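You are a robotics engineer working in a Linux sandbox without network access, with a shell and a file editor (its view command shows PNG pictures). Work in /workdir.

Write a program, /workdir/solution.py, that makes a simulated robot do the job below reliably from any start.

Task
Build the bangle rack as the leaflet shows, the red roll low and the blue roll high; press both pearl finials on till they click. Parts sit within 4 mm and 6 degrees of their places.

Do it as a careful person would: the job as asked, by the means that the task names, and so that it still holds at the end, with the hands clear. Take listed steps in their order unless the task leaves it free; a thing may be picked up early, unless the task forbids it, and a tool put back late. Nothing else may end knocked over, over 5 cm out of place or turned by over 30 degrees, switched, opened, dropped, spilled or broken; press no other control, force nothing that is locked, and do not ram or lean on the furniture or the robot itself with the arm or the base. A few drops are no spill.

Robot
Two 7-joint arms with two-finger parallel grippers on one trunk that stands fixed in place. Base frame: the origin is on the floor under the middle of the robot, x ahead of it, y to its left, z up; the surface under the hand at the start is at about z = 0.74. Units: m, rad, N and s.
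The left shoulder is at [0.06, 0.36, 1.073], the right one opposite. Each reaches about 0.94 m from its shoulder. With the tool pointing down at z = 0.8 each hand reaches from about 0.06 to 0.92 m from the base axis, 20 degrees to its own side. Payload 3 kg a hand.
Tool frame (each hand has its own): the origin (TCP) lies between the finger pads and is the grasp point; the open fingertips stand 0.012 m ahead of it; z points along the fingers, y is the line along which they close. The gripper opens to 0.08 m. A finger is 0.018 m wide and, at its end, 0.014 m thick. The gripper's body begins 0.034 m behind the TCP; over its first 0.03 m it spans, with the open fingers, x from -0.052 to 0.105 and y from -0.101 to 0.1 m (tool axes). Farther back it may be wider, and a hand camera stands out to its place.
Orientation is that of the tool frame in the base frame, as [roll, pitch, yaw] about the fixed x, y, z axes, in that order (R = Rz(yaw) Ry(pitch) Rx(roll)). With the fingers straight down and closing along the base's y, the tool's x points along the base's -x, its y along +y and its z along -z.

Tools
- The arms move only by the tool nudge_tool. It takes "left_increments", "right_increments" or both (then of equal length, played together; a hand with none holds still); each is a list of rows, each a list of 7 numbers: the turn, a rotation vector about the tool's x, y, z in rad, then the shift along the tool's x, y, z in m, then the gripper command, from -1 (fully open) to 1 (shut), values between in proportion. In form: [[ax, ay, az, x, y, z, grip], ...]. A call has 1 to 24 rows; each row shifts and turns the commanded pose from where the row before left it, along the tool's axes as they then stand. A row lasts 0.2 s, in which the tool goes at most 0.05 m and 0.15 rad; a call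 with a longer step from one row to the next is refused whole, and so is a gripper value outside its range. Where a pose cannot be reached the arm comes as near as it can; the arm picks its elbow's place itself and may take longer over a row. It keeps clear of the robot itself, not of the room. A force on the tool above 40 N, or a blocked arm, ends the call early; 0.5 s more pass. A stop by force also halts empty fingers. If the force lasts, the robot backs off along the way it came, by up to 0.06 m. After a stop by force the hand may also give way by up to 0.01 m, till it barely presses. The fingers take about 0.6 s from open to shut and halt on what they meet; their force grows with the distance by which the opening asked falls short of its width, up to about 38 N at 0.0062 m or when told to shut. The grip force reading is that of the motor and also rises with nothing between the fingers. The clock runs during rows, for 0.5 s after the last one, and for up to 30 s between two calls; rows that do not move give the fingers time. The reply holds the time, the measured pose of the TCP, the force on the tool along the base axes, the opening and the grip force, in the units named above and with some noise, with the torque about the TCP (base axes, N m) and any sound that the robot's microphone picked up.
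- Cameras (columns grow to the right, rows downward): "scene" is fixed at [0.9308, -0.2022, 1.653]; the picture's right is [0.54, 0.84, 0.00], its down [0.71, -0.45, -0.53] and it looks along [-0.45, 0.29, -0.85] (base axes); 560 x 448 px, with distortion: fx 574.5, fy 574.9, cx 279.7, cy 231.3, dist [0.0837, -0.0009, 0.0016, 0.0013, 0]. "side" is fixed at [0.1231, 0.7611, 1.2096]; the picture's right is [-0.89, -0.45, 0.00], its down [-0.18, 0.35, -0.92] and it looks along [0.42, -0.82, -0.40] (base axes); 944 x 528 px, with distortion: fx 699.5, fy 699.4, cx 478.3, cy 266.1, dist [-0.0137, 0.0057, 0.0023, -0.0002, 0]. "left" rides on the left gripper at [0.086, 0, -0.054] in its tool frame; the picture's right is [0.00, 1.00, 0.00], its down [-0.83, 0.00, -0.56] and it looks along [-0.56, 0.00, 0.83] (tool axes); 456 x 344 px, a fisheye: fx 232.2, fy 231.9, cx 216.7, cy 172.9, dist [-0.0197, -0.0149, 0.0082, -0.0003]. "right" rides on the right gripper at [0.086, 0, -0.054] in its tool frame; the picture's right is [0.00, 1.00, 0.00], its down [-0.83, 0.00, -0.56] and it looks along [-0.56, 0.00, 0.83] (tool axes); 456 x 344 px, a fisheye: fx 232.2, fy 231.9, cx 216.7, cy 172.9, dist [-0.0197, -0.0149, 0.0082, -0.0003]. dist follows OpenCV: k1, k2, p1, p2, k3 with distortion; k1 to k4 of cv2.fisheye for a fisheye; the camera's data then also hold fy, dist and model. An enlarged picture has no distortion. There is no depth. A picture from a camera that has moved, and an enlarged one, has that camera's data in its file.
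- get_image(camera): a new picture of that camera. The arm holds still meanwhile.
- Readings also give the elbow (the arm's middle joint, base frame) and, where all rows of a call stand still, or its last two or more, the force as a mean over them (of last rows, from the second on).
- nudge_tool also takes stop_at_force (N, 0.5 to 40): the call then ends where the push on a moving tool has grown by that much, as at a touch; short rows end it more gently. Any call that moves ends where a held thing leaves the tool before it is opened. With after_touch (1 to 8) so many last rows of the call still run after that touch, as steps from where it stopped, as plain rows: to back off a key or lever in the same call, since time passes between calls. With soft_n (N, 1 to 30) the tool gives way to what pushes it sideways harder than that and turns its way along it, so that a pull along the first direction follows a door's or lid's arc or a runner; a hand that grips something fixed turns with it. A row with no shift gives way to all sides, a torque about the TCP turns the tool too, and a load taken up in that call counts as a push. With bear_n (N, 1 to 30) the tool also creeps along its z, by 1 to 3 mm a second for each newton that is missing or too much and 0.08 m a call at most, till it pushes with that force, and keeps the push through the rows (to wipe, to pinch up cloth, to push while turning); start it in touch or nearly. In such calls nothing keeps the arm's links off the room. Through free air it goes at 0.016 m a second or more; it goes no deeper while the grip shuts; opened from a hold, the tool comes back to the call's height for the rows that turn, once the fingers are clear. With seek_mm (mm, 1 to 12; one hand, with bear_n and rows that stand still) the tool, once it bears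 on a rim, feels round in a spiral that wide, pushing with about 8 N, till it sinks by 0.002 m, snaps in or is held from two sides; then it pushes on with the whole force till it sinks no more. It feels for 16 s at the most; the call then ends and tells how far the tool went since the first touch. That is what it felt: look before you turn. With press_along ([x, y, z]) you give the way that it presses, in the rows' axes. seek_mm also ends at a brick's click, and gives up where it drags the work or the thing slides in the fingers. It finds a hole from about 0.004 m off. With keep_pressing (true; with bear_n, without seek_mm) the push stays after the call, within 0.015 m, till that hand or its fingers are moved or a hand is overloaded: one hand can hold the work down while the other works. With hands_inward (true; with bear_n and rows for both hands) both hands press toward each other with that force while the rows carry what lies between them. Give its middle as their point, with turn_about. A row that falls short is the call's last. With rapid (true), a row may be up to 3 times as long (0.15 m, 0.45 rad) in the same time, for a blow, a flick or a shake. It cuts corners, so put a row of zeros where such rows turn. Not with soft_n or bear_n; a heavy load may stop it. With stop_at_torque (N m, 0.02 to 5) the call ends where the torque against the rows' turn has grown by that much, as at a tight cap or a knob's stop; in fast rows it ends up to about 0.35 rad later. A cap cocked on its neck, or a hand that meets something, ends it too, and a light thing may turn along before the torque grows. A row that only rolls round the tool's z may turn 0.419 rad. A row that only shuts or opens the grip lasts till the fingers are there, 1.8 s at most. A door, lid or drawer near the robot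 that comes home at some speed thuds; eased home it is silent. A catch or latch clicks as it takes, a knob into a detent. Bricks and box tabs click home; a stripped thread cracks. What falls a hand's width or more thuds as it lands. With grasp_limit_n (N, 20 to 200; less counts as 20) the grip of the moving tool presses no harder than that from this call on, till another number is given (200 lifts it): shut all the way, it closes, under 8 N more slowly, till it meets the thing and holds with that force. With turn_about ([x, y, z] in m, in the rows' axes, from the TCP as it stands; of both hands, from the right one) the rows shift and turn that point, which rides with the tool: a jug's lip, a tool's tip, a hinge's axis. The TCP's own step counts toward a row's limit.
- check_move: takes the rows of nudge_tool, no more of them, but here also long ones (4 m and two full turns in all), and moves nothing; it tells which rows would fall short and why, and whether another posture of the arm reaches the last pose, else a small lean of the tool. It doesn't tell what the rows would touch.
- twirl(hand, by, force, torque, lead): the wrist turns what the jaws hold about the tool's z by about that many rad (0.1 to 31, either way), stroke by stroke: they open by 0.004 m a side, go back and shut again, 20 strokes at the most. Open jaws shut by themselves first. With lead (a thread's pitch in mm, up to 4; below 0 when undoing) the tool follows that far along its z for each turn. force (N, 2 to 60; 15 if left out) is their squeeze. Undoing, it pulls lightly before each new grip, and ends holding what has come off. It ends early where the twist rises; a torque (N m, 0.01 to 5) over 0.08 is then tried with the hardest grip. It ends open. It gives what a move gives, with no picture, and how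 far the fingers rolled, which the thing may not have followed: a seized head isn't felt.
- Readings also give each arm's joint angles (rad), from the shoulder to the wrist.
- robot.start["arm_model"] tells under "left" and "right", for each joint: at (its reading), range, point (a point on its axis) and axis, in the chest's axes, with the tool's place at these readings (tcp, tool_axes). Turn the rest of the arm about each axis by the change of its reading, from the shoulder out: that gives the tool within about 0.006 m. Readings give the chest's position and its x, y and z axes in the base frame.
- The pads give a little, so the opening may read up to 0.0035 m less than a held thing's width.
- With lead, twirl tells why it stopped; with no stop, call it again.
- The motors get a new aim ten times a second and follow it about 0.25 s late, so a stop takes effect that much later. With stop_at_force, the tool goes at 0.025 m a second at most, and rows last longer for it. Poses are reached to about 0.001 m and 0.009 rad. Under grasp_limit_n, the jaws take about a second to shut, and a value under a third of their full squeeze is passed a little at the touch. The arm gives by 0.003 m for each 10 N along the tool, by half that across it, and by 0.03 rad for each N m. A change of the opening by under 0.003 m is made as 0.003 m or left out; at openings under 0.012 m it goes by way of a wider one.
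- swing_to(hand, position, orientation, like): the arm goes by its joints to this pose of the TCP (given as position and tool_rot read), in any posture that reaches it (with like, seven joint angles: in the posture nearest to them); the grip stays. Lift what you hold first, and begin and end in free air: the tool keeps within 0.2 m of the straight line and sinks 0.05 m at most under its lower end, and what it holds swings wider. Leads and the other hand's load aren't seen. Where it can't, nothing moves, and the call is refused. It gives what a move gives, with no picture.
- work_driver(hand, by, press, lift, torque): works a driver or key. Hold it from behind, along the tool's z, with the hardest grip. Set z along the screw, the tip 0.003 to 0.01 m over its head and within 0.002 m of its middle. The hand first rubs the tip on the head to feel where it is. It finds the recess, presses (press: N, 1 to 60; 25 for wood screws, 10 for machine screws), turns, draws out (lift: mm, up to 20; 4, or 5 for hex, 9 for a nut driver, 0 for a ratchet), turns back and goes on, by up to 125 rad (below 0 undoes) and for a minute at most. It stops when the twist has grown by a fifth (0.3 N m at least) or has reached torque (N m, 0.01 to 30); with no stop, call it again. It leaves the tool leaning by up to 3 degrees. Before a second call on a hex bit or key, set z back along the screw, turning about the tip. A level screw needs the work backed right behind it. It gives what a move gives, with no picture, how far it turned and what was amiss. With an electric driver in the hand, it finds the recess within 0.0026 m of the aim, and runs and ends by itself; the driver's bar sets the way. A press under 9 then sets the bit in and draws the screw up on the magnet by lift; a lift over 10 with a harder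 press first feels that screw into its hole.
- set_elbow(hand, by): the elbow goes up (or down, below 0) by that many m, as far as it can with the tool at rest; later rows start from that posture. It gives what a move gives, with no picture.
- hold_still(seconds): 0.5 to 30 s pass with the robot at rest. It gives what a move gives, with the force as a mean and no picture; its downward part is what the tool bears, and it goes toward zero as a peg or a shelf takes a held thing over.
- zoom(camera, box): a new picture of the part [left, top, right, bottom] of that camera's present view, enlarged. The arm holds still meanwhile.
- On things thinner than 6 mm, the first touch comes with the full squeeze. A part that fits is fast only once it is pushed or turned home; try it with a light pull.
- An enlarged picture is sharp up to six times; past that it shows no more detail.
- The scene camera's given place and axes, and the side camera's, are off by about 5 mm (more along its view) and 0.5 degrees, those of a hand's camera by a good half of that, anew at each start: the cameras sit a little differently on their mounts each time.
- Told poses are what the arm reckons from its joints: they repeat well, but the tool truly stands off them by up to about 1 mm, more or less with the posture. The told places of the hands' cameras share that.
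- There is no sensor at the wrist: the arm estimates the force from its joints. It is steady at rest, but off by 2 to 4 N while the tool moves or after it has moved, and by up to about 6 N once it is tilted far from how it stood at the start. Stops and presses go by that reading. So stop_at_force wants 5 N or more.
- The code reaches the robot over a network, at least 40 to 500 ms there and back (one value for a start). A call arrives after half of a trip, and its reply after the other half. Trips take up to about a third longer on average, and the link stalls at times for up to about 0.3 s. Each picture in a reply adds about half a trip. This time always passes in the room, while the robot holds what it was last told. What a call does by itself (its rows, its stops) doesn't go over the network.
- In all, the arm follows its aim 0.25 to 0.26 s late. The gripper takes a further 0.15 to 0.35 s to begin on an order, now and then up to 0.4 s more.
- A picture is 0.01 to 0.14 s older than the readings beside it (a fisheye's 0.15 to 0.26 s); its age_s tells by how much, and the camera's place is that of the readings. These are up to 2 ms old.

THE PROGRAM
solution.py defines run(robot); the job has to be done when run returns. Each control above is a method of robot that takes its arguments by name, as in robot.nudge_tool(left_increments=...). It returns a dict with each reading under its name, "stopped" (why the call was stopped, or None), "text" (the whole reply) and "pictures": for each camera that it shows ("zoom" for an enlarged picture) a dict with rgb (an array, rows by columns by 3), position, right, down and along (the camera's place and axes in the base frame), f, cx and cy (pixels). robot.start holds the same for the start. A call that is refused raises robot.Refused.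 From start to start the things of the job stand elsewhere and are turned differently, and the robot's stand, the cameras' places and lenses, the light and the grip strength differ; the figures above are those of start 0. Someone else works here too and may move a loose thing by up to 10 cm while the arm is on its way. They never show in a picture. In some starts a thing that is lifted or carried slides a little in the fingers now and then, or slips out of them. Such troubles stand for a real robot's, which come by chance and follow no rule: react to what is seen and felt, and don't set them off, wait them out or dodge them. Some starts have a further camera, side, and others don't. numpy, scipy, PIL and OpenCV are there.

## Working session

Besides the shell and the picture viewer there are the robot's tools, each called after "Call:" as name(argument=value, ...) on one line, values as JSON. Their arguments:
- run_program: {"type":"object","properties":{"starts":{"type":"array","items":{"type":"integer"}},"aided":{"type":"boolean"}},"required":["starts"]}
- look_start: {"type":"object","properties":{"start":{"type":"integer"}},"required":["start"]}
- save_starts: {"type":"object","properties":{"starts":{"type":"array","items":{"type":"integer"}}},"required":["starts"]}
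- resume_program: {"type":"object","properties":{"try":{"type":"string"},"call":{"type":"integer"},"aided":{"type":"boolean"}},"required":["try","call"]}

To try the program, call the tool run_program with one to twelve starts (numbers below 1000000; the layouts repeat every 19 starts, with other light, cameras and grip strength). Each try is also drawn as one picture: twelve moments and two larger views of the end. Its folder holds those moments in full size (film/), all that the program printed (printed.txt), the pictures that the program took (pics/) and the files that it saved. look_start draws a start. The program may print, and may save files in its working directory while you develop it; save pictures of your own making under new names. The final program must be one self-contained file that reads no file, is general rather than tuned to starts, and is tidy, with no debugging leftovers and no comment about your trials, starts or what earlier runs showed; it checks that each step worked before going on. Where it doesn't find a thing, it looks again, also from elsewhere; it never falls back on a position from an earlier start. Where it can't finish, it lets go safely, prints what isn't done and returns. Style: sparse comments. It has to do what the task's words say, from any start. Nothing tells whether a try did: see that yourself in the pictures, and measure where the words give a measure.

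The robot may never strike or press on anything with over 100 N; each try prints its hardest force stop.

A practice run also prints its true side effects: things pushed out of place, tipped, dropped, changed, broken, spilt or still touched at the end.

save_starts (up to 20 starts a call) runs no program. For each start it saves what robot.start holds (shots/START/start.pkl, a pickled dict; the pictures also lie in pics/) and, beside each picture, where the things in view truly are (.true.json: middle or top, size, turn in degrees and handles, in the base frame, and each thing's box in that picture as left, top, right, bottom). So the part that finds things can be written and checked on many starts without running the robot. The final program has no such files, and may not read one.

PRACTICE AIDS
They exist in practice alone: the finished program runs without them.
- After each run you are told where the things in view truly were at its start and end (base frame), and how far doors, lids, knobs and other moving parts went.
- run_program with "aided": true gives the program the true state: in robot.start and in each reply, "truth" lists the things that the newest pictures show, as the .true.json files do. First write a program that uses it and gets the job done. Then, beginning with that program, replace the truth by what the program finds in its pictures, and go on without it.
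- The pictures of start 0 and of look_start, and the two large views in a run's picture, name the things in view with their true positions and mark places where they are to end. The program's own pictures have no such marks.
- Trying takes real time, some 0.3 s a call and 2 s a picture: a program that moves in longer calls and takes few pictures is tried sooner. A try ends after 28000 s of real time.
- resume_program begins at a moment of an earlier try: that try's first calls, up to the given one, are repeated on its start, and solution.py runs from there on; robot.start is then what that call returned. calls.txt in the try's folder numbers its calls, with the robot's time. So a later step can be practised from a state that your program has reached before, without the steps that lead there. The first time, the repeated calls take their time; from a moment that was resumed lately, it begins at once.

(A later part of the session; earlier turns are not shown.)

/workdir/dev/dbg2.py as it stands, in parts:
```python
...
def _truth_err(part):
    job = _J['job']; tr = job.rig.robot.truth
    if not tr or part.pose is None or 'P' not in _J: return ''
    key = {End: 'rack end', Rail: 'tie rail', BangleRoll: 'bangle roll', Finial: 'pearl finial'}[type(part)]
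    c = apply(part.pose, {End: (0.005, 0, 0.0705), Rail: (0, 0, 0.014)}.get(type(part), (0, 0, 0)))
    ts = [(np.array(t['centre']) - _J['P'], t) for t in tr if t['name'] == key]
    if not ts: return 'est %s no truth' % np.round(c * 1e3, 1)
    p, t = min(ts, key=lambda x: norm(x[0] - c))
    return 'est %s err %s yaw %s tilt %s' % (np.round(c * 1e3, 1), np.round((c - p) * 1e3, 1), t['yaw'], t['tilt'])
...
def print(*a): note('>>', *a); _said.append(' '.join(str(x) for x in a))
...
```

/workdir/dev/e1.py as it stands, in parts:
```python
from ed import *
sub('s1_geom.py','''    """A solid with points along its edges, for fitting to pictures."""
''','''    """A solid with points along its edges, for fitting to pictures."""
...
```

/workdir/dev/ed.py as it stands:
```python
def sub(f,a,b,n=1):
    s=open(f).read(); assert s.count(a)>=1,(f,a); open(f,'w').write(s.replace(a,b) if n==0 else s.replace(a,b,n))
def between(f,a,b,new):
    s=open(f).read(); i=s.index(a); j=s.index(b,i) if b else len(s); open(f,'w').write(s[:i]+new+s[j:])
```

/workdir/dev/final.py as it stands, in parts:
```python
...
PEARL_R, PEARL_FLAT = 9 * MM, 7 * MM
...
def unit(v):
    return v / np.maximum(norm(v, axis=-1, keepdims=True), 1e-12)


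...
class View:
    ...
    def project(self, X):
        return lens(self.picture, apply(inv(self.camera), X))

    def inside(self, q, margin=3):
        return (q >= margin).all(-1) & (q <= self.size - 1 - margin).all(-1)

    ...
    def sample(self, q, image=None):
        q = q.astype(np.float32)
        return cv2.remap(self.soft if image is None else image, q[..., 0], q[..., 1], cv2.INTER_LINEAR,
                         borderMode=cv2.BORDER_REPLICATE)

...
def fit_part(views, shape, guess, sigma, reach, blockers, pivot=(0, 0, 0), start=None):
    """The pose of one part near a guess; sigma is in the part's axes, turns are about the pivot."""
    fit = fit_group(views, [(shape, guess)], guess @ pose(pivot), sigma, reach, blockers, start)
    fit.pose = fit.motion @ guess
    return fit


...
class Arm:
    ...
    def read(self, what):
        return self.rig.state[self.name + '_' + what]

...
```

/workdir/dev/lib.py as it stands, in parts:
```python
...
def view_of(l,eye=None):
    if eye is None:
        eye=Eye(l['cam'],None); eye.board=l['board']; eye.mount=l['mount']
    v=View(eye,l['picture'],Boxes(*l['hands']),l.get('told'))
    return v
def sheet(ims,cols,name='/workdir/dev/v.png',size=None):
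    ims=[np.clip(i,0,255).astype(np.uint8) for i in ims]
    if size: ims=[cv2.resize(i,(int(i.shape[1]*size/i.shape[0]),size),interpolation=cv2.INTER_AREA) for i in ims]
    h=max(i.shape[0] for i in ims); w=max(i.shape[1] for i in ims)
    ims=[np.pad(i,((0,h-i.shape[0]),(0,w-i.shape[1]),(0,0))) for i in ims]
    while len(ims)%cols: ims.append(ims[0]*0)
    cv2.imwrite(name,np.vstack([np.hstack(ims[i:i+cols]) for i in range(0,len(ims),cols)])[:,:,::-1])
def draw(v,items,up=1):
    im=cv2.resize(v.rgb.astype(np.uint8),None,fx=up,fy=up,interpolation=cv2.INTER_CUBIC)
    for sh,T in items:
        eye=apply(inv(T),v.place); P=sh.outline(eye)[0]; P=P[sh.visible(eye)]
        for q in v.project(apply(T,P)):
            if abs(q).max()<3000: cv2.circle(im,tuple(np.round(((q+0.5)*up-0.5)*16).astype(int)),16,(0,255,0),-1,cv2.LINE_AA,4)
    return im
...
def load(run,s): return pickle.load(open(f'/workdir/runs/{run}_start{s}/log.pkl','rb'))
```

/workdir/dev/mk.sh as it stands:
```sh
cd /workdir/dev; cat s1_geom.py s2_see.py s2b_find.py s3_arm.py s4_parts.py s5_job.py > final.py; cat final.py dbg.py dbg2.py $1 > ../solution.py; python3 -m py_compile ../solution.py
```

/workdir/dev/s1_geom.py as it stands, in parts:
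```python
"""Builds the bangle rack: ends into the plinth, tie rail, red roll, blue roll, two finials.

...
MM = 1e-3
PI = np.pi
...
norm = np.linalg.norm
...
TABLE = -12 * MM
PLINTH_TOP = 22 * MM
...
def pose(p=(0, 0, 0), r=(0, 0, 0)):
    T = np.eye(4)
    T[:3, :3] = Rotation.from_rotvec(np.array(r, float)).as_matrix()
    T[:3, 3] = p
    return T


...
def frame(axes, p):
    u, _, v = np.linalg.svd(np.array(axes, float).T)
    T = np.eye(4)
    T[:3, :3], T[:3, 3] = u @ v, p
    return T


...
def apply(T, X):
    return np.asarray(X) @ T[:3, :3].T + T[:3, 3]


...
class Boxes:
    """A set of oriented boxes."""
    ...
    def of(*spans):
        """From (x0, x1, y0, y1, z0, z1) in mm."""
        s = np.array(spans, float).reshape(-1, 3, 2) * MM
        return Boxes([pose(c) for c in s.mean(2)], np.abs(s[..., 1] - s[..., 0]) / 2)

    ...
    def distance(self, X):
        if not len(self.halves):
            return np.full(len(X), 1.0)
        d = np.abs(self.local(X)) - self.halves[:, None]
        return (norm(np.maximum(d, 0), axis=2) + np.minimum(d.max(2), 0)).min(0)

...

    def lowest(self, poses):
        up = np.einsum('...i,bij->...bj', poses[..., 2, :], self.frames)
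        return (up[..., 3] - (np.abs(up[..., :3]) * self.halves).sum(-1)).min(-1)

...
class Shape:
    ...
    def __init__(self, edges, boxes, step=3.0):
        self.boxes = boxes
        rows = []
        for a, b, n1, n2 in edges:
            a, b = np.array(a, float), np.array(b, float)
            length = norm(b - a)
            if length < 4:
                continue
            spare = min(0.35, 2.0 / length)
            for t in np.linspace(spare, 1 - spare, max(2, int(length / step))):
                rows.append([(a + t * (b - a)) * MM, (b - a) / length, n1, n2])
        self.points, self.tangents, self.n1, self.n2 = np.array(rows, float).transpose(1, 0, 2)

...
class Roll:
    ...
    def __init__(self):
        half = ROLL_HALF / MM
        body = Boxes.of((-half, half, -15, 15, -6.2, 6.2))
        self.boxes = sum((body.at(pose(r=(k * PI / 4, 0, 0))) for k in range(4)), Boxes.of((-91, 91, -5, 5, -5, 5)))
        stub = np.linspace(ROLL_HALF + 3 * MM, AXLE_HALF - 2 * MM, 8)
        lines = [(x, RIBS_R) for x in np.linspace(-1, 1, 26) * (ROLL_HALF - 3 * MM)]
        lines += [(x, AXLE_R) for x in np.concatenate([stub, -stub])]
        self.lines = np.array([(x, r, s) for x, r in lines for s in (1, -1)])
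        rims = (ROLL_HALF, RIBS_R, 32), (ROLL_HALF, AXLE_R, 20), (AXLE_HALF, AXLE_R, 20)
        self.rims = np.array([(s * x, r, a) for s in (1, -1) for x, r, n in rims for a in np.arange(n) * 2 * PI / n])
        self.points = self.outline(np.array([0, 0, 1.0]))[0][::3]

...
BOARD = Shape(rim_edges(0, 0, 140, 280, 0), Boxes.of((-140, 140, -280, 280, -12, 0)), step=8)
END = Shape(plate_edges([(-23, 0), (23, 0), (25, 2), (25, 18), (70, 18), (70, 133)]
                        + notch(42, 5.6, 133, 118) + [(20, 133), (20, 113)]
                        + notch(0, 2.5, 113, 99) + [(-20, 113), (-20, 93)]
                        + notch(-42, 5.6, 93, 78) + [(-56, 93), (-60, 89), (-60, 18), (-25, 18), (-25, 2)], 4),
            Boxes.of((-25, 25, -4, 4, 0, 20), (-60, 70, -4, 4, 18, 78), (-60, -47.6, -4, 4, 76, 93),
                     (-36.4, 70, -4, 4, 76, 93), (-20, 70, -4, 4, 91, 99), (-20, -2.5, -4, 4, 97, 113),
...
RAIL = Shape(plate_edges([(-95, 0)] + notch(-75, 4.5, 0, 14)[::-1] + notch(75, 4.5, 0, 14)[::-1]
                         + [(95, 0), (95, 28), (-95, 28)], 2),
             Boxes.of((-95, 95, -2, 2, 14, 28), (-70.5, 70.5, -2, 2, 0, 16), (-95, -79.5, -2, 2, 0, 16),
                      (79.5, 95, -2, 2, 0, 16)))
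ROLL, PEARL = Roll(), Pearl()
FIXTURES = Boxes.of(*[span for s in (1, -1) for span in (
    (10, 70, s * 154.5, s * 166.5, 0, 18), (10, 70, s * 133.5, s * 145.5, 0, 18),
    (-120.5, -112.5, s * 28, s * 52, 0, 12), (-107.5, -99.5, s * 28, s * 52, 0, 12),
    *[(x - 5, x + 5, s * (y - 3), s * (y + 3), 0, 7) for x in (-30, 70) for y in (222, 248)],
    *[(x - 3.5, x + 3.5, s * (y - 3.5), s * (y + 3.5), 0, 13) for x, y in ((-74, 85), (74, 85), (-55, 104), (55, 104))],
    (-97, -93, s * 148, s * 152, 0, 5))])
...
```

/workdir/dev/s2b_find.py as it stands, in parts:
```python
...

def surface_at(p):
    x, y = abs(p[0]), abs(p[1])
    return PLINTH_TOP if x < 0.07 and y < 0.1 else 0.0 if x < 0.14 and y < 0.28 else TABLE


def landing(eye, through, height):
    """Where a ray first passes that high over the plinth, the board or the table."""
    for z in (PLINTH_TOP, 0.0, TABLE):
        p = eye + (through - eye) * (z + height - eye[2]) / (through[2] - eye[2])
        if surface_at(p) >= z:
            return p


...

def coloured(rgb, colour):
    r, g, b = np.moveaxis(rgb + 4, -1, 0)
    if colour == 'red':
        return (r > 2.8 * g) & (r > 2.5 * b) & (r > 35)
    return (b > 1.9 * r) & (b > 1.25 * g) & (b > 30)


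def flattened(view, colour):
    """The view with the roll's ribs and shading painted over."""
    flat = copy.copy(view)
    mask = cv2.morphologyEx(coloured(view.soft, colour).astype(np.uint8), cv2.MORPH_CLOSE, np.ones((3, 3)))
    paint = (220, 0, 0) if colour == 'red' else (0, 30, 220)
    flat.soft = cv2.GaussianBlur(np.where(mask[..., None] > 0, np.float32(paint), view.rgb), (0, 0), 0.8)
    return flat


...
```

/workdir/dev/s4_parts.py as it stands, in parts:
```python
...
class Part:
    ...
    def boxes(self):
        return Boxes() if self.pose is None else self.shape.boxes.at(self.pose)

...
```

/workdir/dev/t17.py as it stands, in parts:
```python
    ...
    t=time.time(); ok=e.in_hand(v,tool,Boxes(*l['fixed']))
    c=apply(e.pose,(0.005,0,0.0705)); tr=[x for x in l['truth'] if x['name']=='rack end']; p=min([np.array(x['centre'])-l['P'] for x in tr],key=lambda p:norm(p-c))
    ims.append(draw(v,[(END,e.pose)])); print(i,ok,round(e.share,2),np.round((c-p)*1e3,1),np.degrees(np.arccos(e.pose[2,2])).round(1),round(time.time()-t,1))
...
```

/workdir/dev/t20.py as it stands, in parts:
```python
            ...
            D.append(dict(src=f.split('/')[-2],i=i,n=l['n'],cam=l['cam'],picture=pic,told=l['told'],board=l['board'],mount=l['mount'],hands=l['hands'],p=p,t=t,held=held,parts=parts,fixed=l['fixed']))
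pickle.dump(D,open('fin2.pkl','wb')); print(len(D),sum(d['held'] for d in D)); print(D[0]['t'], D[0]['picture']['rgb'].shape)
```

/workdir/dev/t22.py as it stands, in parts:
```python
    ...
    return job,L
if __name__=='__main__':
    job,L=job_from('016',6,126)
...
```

View /workdir/dev/v.png

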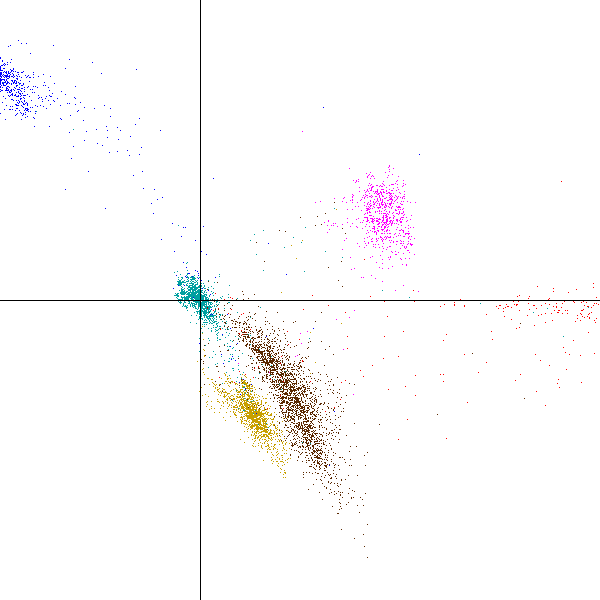

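```bash
cd /workdir/dev; mkdir -p bak; cp s*.py dbg*.py bak/; cat > e4.py <<'EOF'
from ed import *
sub('s1_geom.py','''    def lowest(self, poses):''','''    def corners(self):
        signs = np.array(list(product((-1, 1), repeat=3)))
        return (signs * self.halves[:, None]) @ self.frames[:, :3, :3].transpose(0, 2, 1) + self.frames[:, None, :3, 3]

    def skin(self, count=120):
        """Points spread evenly over the surface, and their normals."""
        random = np.random.default_rng(0)
        areas = (self.halves.prod(1, keepdims=True) / self.halves).ravel()
        box, axis = np.divmod(random.choice(len(areas), 30 * count, p=areas / areas.sum()), 3)
        out = np.eye(3)[axis] * random.choice([-1, 1], (len(box), 1))
        local = np.where(out == 0, random.uniform(-1, 1, out.shape), out) * self.halves[box]
        points, normals = [np.einsum('nij,nj->ni', self.frames[box, :3, :3], v) for v in (local, out)]
        points += self.frames[box, :3, 3]
        keep = np.flatnonzero(self.distance(points + 0.2 * MM * normals) > 0.1 * MM)[:count]
        return points[keep], normals[keep]

    def lowest(self, poses):''')
sub('s1_geom.py','''        self.boxes = boxes
        rows = []''','''        self.boxes = boxes
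        self.skin = boxes.skin()
        rows = []''')
sub('s1_geom.py','''        self.boxes = sum((body.at(pose(r=(k * PI / 4, 0, 0))) for k in range(4)), Boxes.of((-91, 91, -5, 5, -5, 5)))
''','''        body = sum((body.at(pose(r=(k * PI / 4, 0, 0))) for k in range(4)), Boxes())
        self.boxes, self.skin = body + Boxes.of((-91, 91, -5, 5, -5, 5)), body.skin()
''')
between('s2b_find.py','def surface_at(p):','def landing','''def surface_at(p):
    x, y = np.abs(np.asarray(p)[..., 0]), np.abs(np.asarray(p)[..., 1])
    return np.where((x < 0.07) & (y < 0.1), PLINTH_TOP, np.where((x < 0.14) & (y < 0.28), 0.0, TABLE))[()]


''')
between('s2b_find.py','def coloured','def flattened','''def coloured(rgb, colour):
    r, g, b = np.moveaxis(rgb + 4, -1, 0)
    if colour == 'red':
        return (r > 2.8 * g) & (r > 2.5 * b) & (r > 35)
    if colour == 'blue':
        return (b > 1.9 * r) & (b > 1.25 * g) & (b > 30)
    if colour == 'pink':
        return (r > 1.2 * g) & (r < 2.9 * g) & (b > 1.07 * g) & (r > b) & (r > 50)
    return (b < 0.82 * g) & (np.log(r / g) < 0.03 + 0.7 * np.log(g / b)) & (g > 40)


''')
s=open('s2b_find.py').read()
open('s2b_find.py','w').write(s+'''

class Evidence:
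    """A view laid out on the board's plane: 1 where it shows the colour, -1 where not, 0 where that tells nothing."""
    step = 0.002
    xs, ys = np.arange(-0.6, 0.6, step), np.arange(-0.9, 0.9, step)

    def __init__(self, view, colour, blockers, alike):
        self.eye = view.place
        plan, there = view.plan(self.xs, self.ys, 0.0)
        shows = coloured(plan, colour)
        idle = np.where(shows, self.shadow(alike), self.shadow(blockers + view.hands)) | ~there
        if colour == 'wood':
            idle |= shows & ~self.shadow(BOARD.boxes, -2)
        self.image = cv2.GaussianBlur(np.where(idle, 0, 2 * shows - 1).astype(np.float32), (0, 0), 1.2)

    def cells(self, X):
        X = X - self.eye
        on_plane = self.eye[:2] - X[..., :2] * self.eye[2] / np.minimum(X[..., 2:], -0.01)
        return ((on_plane - (self.xs[0], self.ys[0])) / self.step)[..., ::-1].astype(np.float32)

    def shadow(self, boxes, grow=1):
        mask = np.zeros((len(self.xs), len(self.ys)), np.uint8)
        for corners in boxes.corners():
            if corners[:, 2].min() < self.eye[2] - 0.01:
                cv2.fillConvexPoly(mask, cv2.convexHull(np.round(self.cells(corners)).astype(np.int32)), 1)
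        return (cv2.dilate if grow > 0 else cv2.erode)(mask, np.ones((3, 3)), iterations=abs(grow)) > 0

    def at(self, X):
        return cv2.remap(self.image, self.cells(X), None, cv2.INTER_LINEAR)

    def random_points(self, count, random):
        """Points on rays that show the colour, mostly low ones."""
        i, j = np.nonzero(self.image > 0.5)
        if len(i) < 30:
            return np.zeros((0, 3))
        k = random.integers(len(i), size=count)
        on_plane = np.stack([self.xs[i[k]], self.ys[j[k]], 0 * k], 1)
        return on_plane + (self.eye - on_plane) * (TABLE + 0.17 * random.random((count, 1)) ** 2) / self.eye[2]


def hunt(shape, evidence):
    """The poses in which the shape best covers the patches of its colour, however it lies."""
    random = np.random.default_rng(0)
    points, normals = shape.skin
    middle = points.mean(0)
    points = points - middle

    def scores(R, p):
        X, N = points @ R.transpose(0, 2, 1) + p[:, None], normals @ R.transpose(0, 2, 1)
        total = -len(evidence) * np.clip((surface_at(X) - X[..., 2]) / 0.005 - 0.3, 0, 2)
        for seen in evidence:
            to_eye = seen.eye - p
            weight = np.maximum(np.einsum('nij,nj->ni', N, to_eye), 0) * 0.09 / norm(to_eye, axis=1, keepdims=True) ** 3
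            total += seen.at(X) * weight
        return total.mean(1)

    seeds = np.concatenate([seen.random_points(12000 // len(evidence), random) for seen in evidence])
    seeds = seeds[(np.abs(seeds[:, :2]) < (0.38, 0.62)).all(1)]
    if not len(seeds):
        return []
    seeds = seeds[np.argsort(-sum(seen.at(seeds[None])[0] for seen in evidence))[:4000]]
    angles = random.uniform(-PI, PI, (len(seeds), 3))
    angles[::2, 0], angles[::2, 1] = np.sign(angles[::2, 0]) * PI / 2, 0
    R = Rotation.from_euler('xyz', angles).as_matrix()
    p = seeds - 0.6 * np.einsum('nij,nj->ni', R, points[random.integers(len(points), size=len(seeds))])
    best = np.argsort(-scores(R, p))[:60]
    R, p = R[best], p[best]
    for spread in 0.8 ** np.arange(16):
        R, p = R[:max(8, int(60 * spread))], p[:max(8, int(60 * spread))]
        steps = random.normal(size=(len(p), 40, 6)) * spread * (random.random((len(p), 40, 6)) < 0.5)
        steps[:, 0] = 0
        turned = R[:, None] @ Rotation.from_rotvec(0.35 * steps[..., 3:].reshape(-1, 3)).as_matrix().reshape(-1, 40, 3, 3)
        shifted = p[:, None] + 0.015 * steps[..., :3]
        score = scores(turned.reshape(-1, 3, 3), shifted.reshape(-1, 3)).reshape(-1, 40)
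        i = np.argsort(-score.max(1))
        R, p, score = turned[i, score.argmax(1)[i]], shifted[i, score.argmax(1)[i]], score.max(1)[i]
    return [frame(axes.T, place - axes @ middle) for axes, place, s in zip(R, p, score) if s > max(0.03, 0.7 * score[0])]
''')
EOF
python3 e4.py; cat > t24.py <<'EOF'
from lib import *
SH={'end':END,'rail':RAIL,'roll':ROLL,'finial':PEARL}
def test(run,s,idx,k,colour):
    L=load(run,s); l=L[idx[-1]]; views=[view_of(L[i]) for i in idx]
    P=L[idx[-1]+1]['parts']
    known=[(j,SH[n.split()[-1]].boxes.at(T)) for j,(n,T) in enumerate(P) if T is not None and j!=k]
    fixed=Boxes(*L[-1]['fixed']); leaf=Boxes(fixed.frames[-2:],fixed.halves[-2:])
    blockers=sum((b for j,b in known),FIXTURES)
    alike=leaf if colour!='wood' else sum((b for j,b in known),leaf+FIXTURES)
    t=time.time(); ev=[Evidence(v,colour,blockers,alike) for v in views]; t1=time.time()
    shape=SH[P[k][0].split()[-1]]
    G=hunt(shape,ev); t2=time.time()
    vs=[flattened(v,colour) if shape is ROLL else v for v in views]
    fits=[fit_part(vs,shape,g,[.01,.01,.01,1e-6 if shape is ROLL else .15,.1,.1],4*MM,blockers+fixed,shape.points.mean(0)) for g in G]
    print(run,s,idx,P[k][0],'t %.1f %.1f %.1f'%(t1-t,t2-t1,time.time()-t2),[round(f.share,2) for f in fits])
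    if not fits: return []
    f=max(fits,key=lambda f:f.share)
    c=apply(f.pose,{END:(0.005,0,0.0705),RAIL:(0,0,0.014)}.get(shape,(0,0,0)))
    tr=[np.array(x['centre'])-l['P'] for i in idx for x in L[i]['truth'] if x['name']=={END:'rack end',RAIL:'tie rail',ROLL:'bangle roll'}[shape]]
    print('     err',np.round(min([c-p for p in tr],key=norm)*1e3,1))
    return [draw(views[0],[(shape,f.pose)]),np.repeat((ev[0].image[150:450,200:700,None]+1)*127,3,2)]
if __name__=='__main__':
    ims=[]
    ims+=test('015',1,[45,46],1,'wood'); ims+=test('015',1,[45],1,'wood')
    ims+=test('016',14,[58,59],4,'blue'); ims+=test('016',14,[61],4,'blue'); ims+=test('016',4,[61,62],4,'blue')
    ims+=test('015',12,[71,72],4,'blue'); ims+=test('016',14,[13,14,15,16],3,'red'); ims+=test('016',14,[7,8,15,16],2,'pink')
    sheet(ims,4,size=260)
EOF
python3 t24.py
```

```text
015 1 [45, 46] right end t 0.1 0.2 0.6 [np.float64(0.97), np.float64(0.97), np.float64(0.97), np.float64(0.97), np.float64(0.97), np.float64(0.97), np.float64(0.97), np.float64(0.28)]
     err [ 0.3 -0.3  1. ]
015 1 [45] right end t 0.1 0.1 0.3 [np.float64(0.98), np.float64(0.99), np.float64(0.99), np.float64(0.99), np.float64(0.99), np.float64(0.3), np.float64(0.31), np.float64(0.28)]
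     err [ 0.6 -0.5  0.6]
016 14 [58, 59] blue roll t 0.1 0.2 0.5 [np.float64(0.9), np.float64(0.91), np.float64(0.91), np.float64(0.91), np.float64(0.91), np.float64(0.91), np.float64(0.91), np.float64(0.91)]
     err [-1.2 -0.5  0.6]
016 14 [61] blue roll t 0.0 0.1 0.3 [np.float64(0.5), np.float64(0.53), np.float64(0.58), np.float64(0.51), np.float64(0.58), np.float64(0.53), np.float64(0.59), np.float64(0.52)]
     err [-0.2  6.3 12.4]
016 4 [61, 62] blue roll t 0.1 0.2 0.5 [np.float64(0.86), np.float64(0.86), np.float64(0.86), np.float64(0.87), np.float64(0.86), np.float64(0.86), np.float64(0.86), np.float64(0.86)]
     err [-1.5 -0.6  0.2]
015 12 [71, 72] blue roll t 0.1 0.2 0.5 [np.float64(0.49), np.float64(0.56), np.float64(0.59), np.float64(0.59), np.float64(0.59), np.float64(0.61), np.float64(0.6), np.float64(0.56)]
     err [-0.8 -0.7  1.8]
016 14 [13, 14, 15, 16] red roll t 0.2 0.4 0.7 [np.float64(0.67), np.float64(0.67), np.float64(0.45), np.float64(0.65), np.float64(0.66), np.float64(0.66), np.float64(0.66), np.float64(0.66)]
     err [-0.5  1.9 -0.7]
016 14 [7, 8, 15, 16] tie rail t 0.2 0.3 1.1 [np.float64(0.83), np.float64(0.46), np.float64(0.47), np.float64(0.48), np.float64(0.5), np.float64(0.5), np.float64(0.54), np.float64(0.54)]
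     err [-1.5 -0.5 -1.8]
```

View /workdir/dev/v.png

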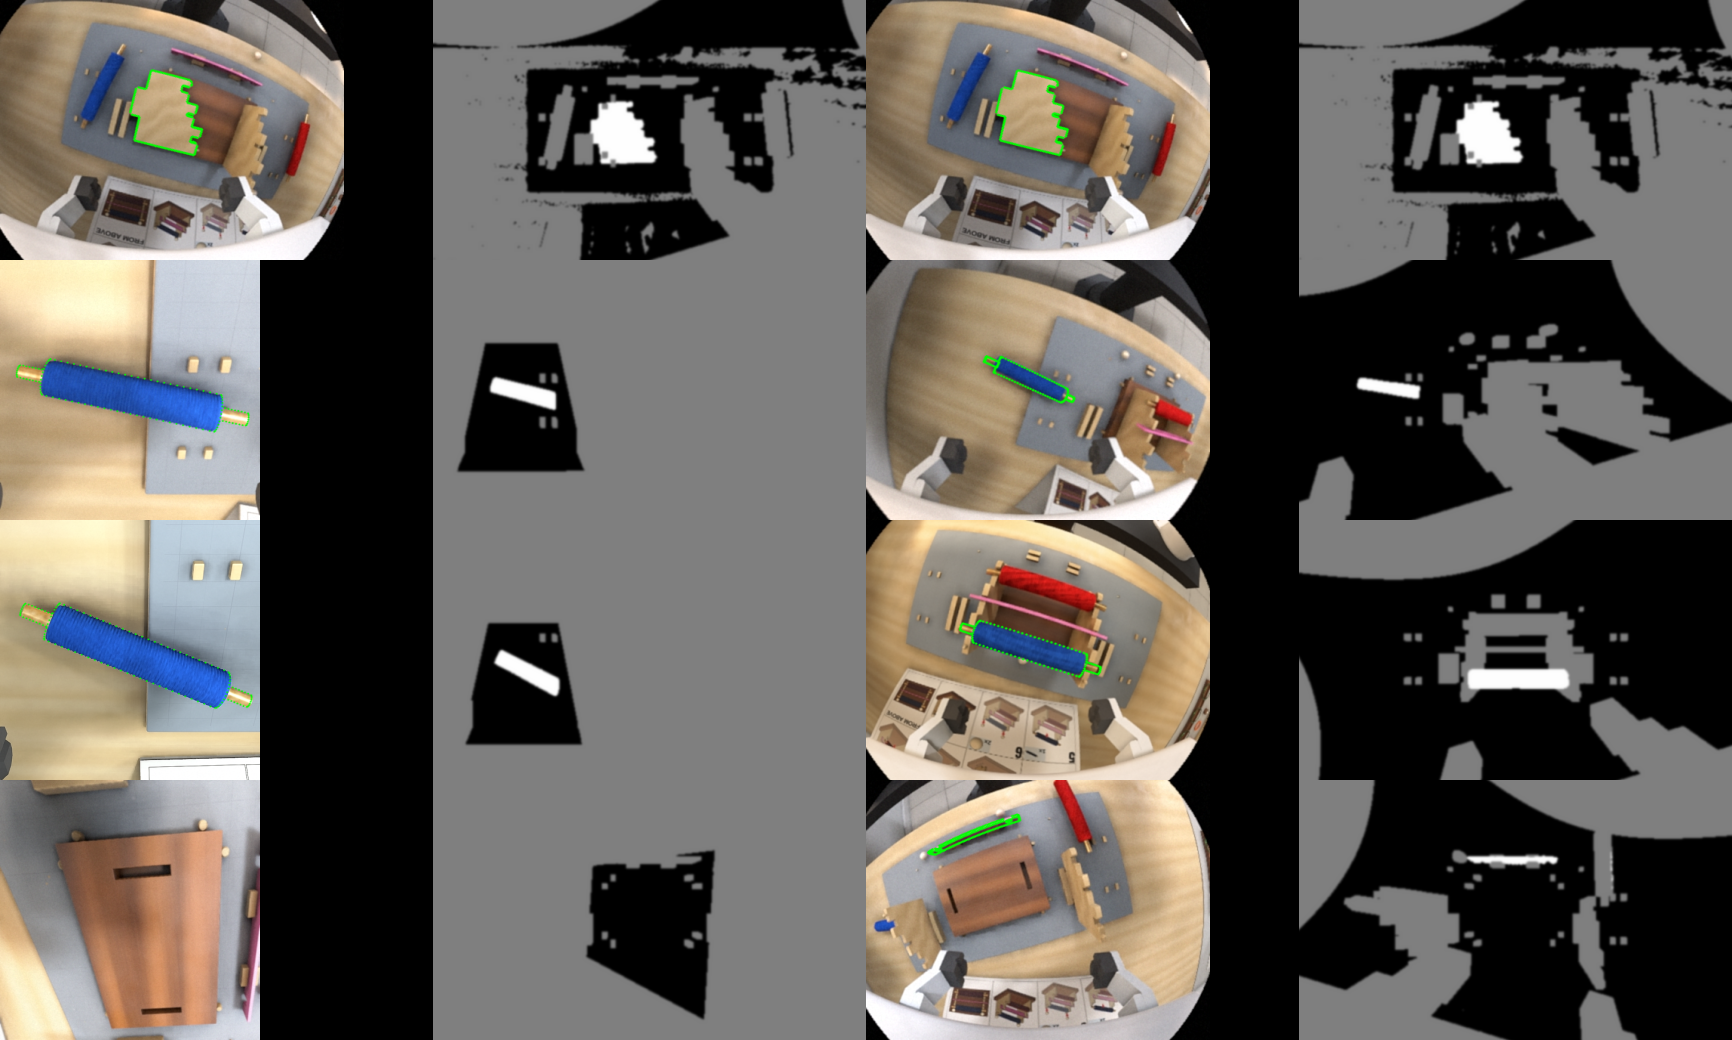

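```bash
cd /workdir/dev; cat > fb.py <<'EOF'
def find_ball(view, near, reach, blockers):
    """The fit of a finial within reach of a point."""
    ray = unit(near - view.place)
    u = unit(np.cross(ray, [0.61, 0.79, 0.03]))
    v = np.cross(ray, u)
    step = 0.4 * MM
    grid = np.arange(-reach - 11 * MM, reach + 11 * MM, step)
    q = view.project(near + grid[:, None, None] * u + grid[None, :, None] * v)
    patch = cv2.GaussianBlur(np.log(view.sample(q) + 15), (0, 0), 1.0)
    slope = np.gradient(patch, axis=0) + 1j * np.gradient(patch, axis=1)
    slope *= view.inside(q)[..., None]
    size = np.sqrt((np.abs(slope) ** 2).mean(2)) + 0.008
    k = np.arange(-27, 28) * step
    at = k[:, None] + 1j * k[None]
    ring = np.exp(-0.5 * ((np.abs(at) - PEARL_R) / (0.4 * MM)) ** 2)
    out = np.exp(-1j * np.angle(at))
    score = (0.7 * fftconvolve((slope ** 2).mean(2) / size ** 2, ring * out ** 2, 'valid')
             + 0.3 * fftconvolve(slope[..., 2] / size, ring * out, 'valid')).real / ring.sum()
    i, j = np.unravel_index(score.argmax(), score.shape)
    guess = frame([u, v, ray], near + grid[i + 27] * u + grid[j + 27] * v)
    fit = fit_part([view], PEARL, guess, [0.002, 0.002, 0.008, 1e-6, 1e-6, 1e-6], 0.8 * MM, blockers)
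    fit.score, fit.middle = score[i, j], fit.pose[:3, 3]
    global DBG; DBG=(patch,score,guess)
    return fit
EOF
cat > t25.py <<'EOF'
from lib import *
exec(open('fb.py').read())
D=[d for d in pickle.load(open('fin2.pkl','rb')) if (d['src'][4:],d['i']) in (('start9',84),('start17',30),('start6',106),('start2',94))]
SH={'end':END,'rail':RAIL,'roll':ROLL,'finial':PEARL}
ims=[]
for d in D:
    v=view_of(d); b=sum((SH[n.split()[-1]].boxes.at(T) for n,T in d['parts']),Boxes(*d['fixed']))
    p=d['p'].copy(); p[2]-=1e-3*np.cos(np.radians(d['t']['tilt']))
    f=find_ball(v,p,7*MM,b); patch,score,guess=DBG
    print(d['src'],d['i'],f.score,f.share,f.count,f.x.round(4),norm(p-v.place))
    ims+=[draw(v,[(PEARL,guess)]),draw(v,[(PEARL,f.pose)]),np.repeat(np.clip(score[...,None]*300+100,0,255),3,2)]
sheet(ims,6,size=280)
EOF
python3 t25.py
```

```text
015_start2 94 0.28021113219961463 1.0 48 [-0.0001  0.0001  0.0008  0.      0.      0.    ] 0.13242900568610474
016_start17 30 0.4409095382615228 0.3958333333333333 48 [ 0.      0.0003 -0.0006 -0.      0.     -0.    ] 0.13989832753952222
016_start6 106 0.1820608106051389 0.7708333333333334 48 [ 0.      0.0002 -0.0007  0.      0.     -0.    ] 0.14064920028183306
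016_start9 84 0.45135254629574373 0.375 48 [-0.0002  0.0002 -0.001   0.     -0.      0.    ] 0.12490434914709925
```

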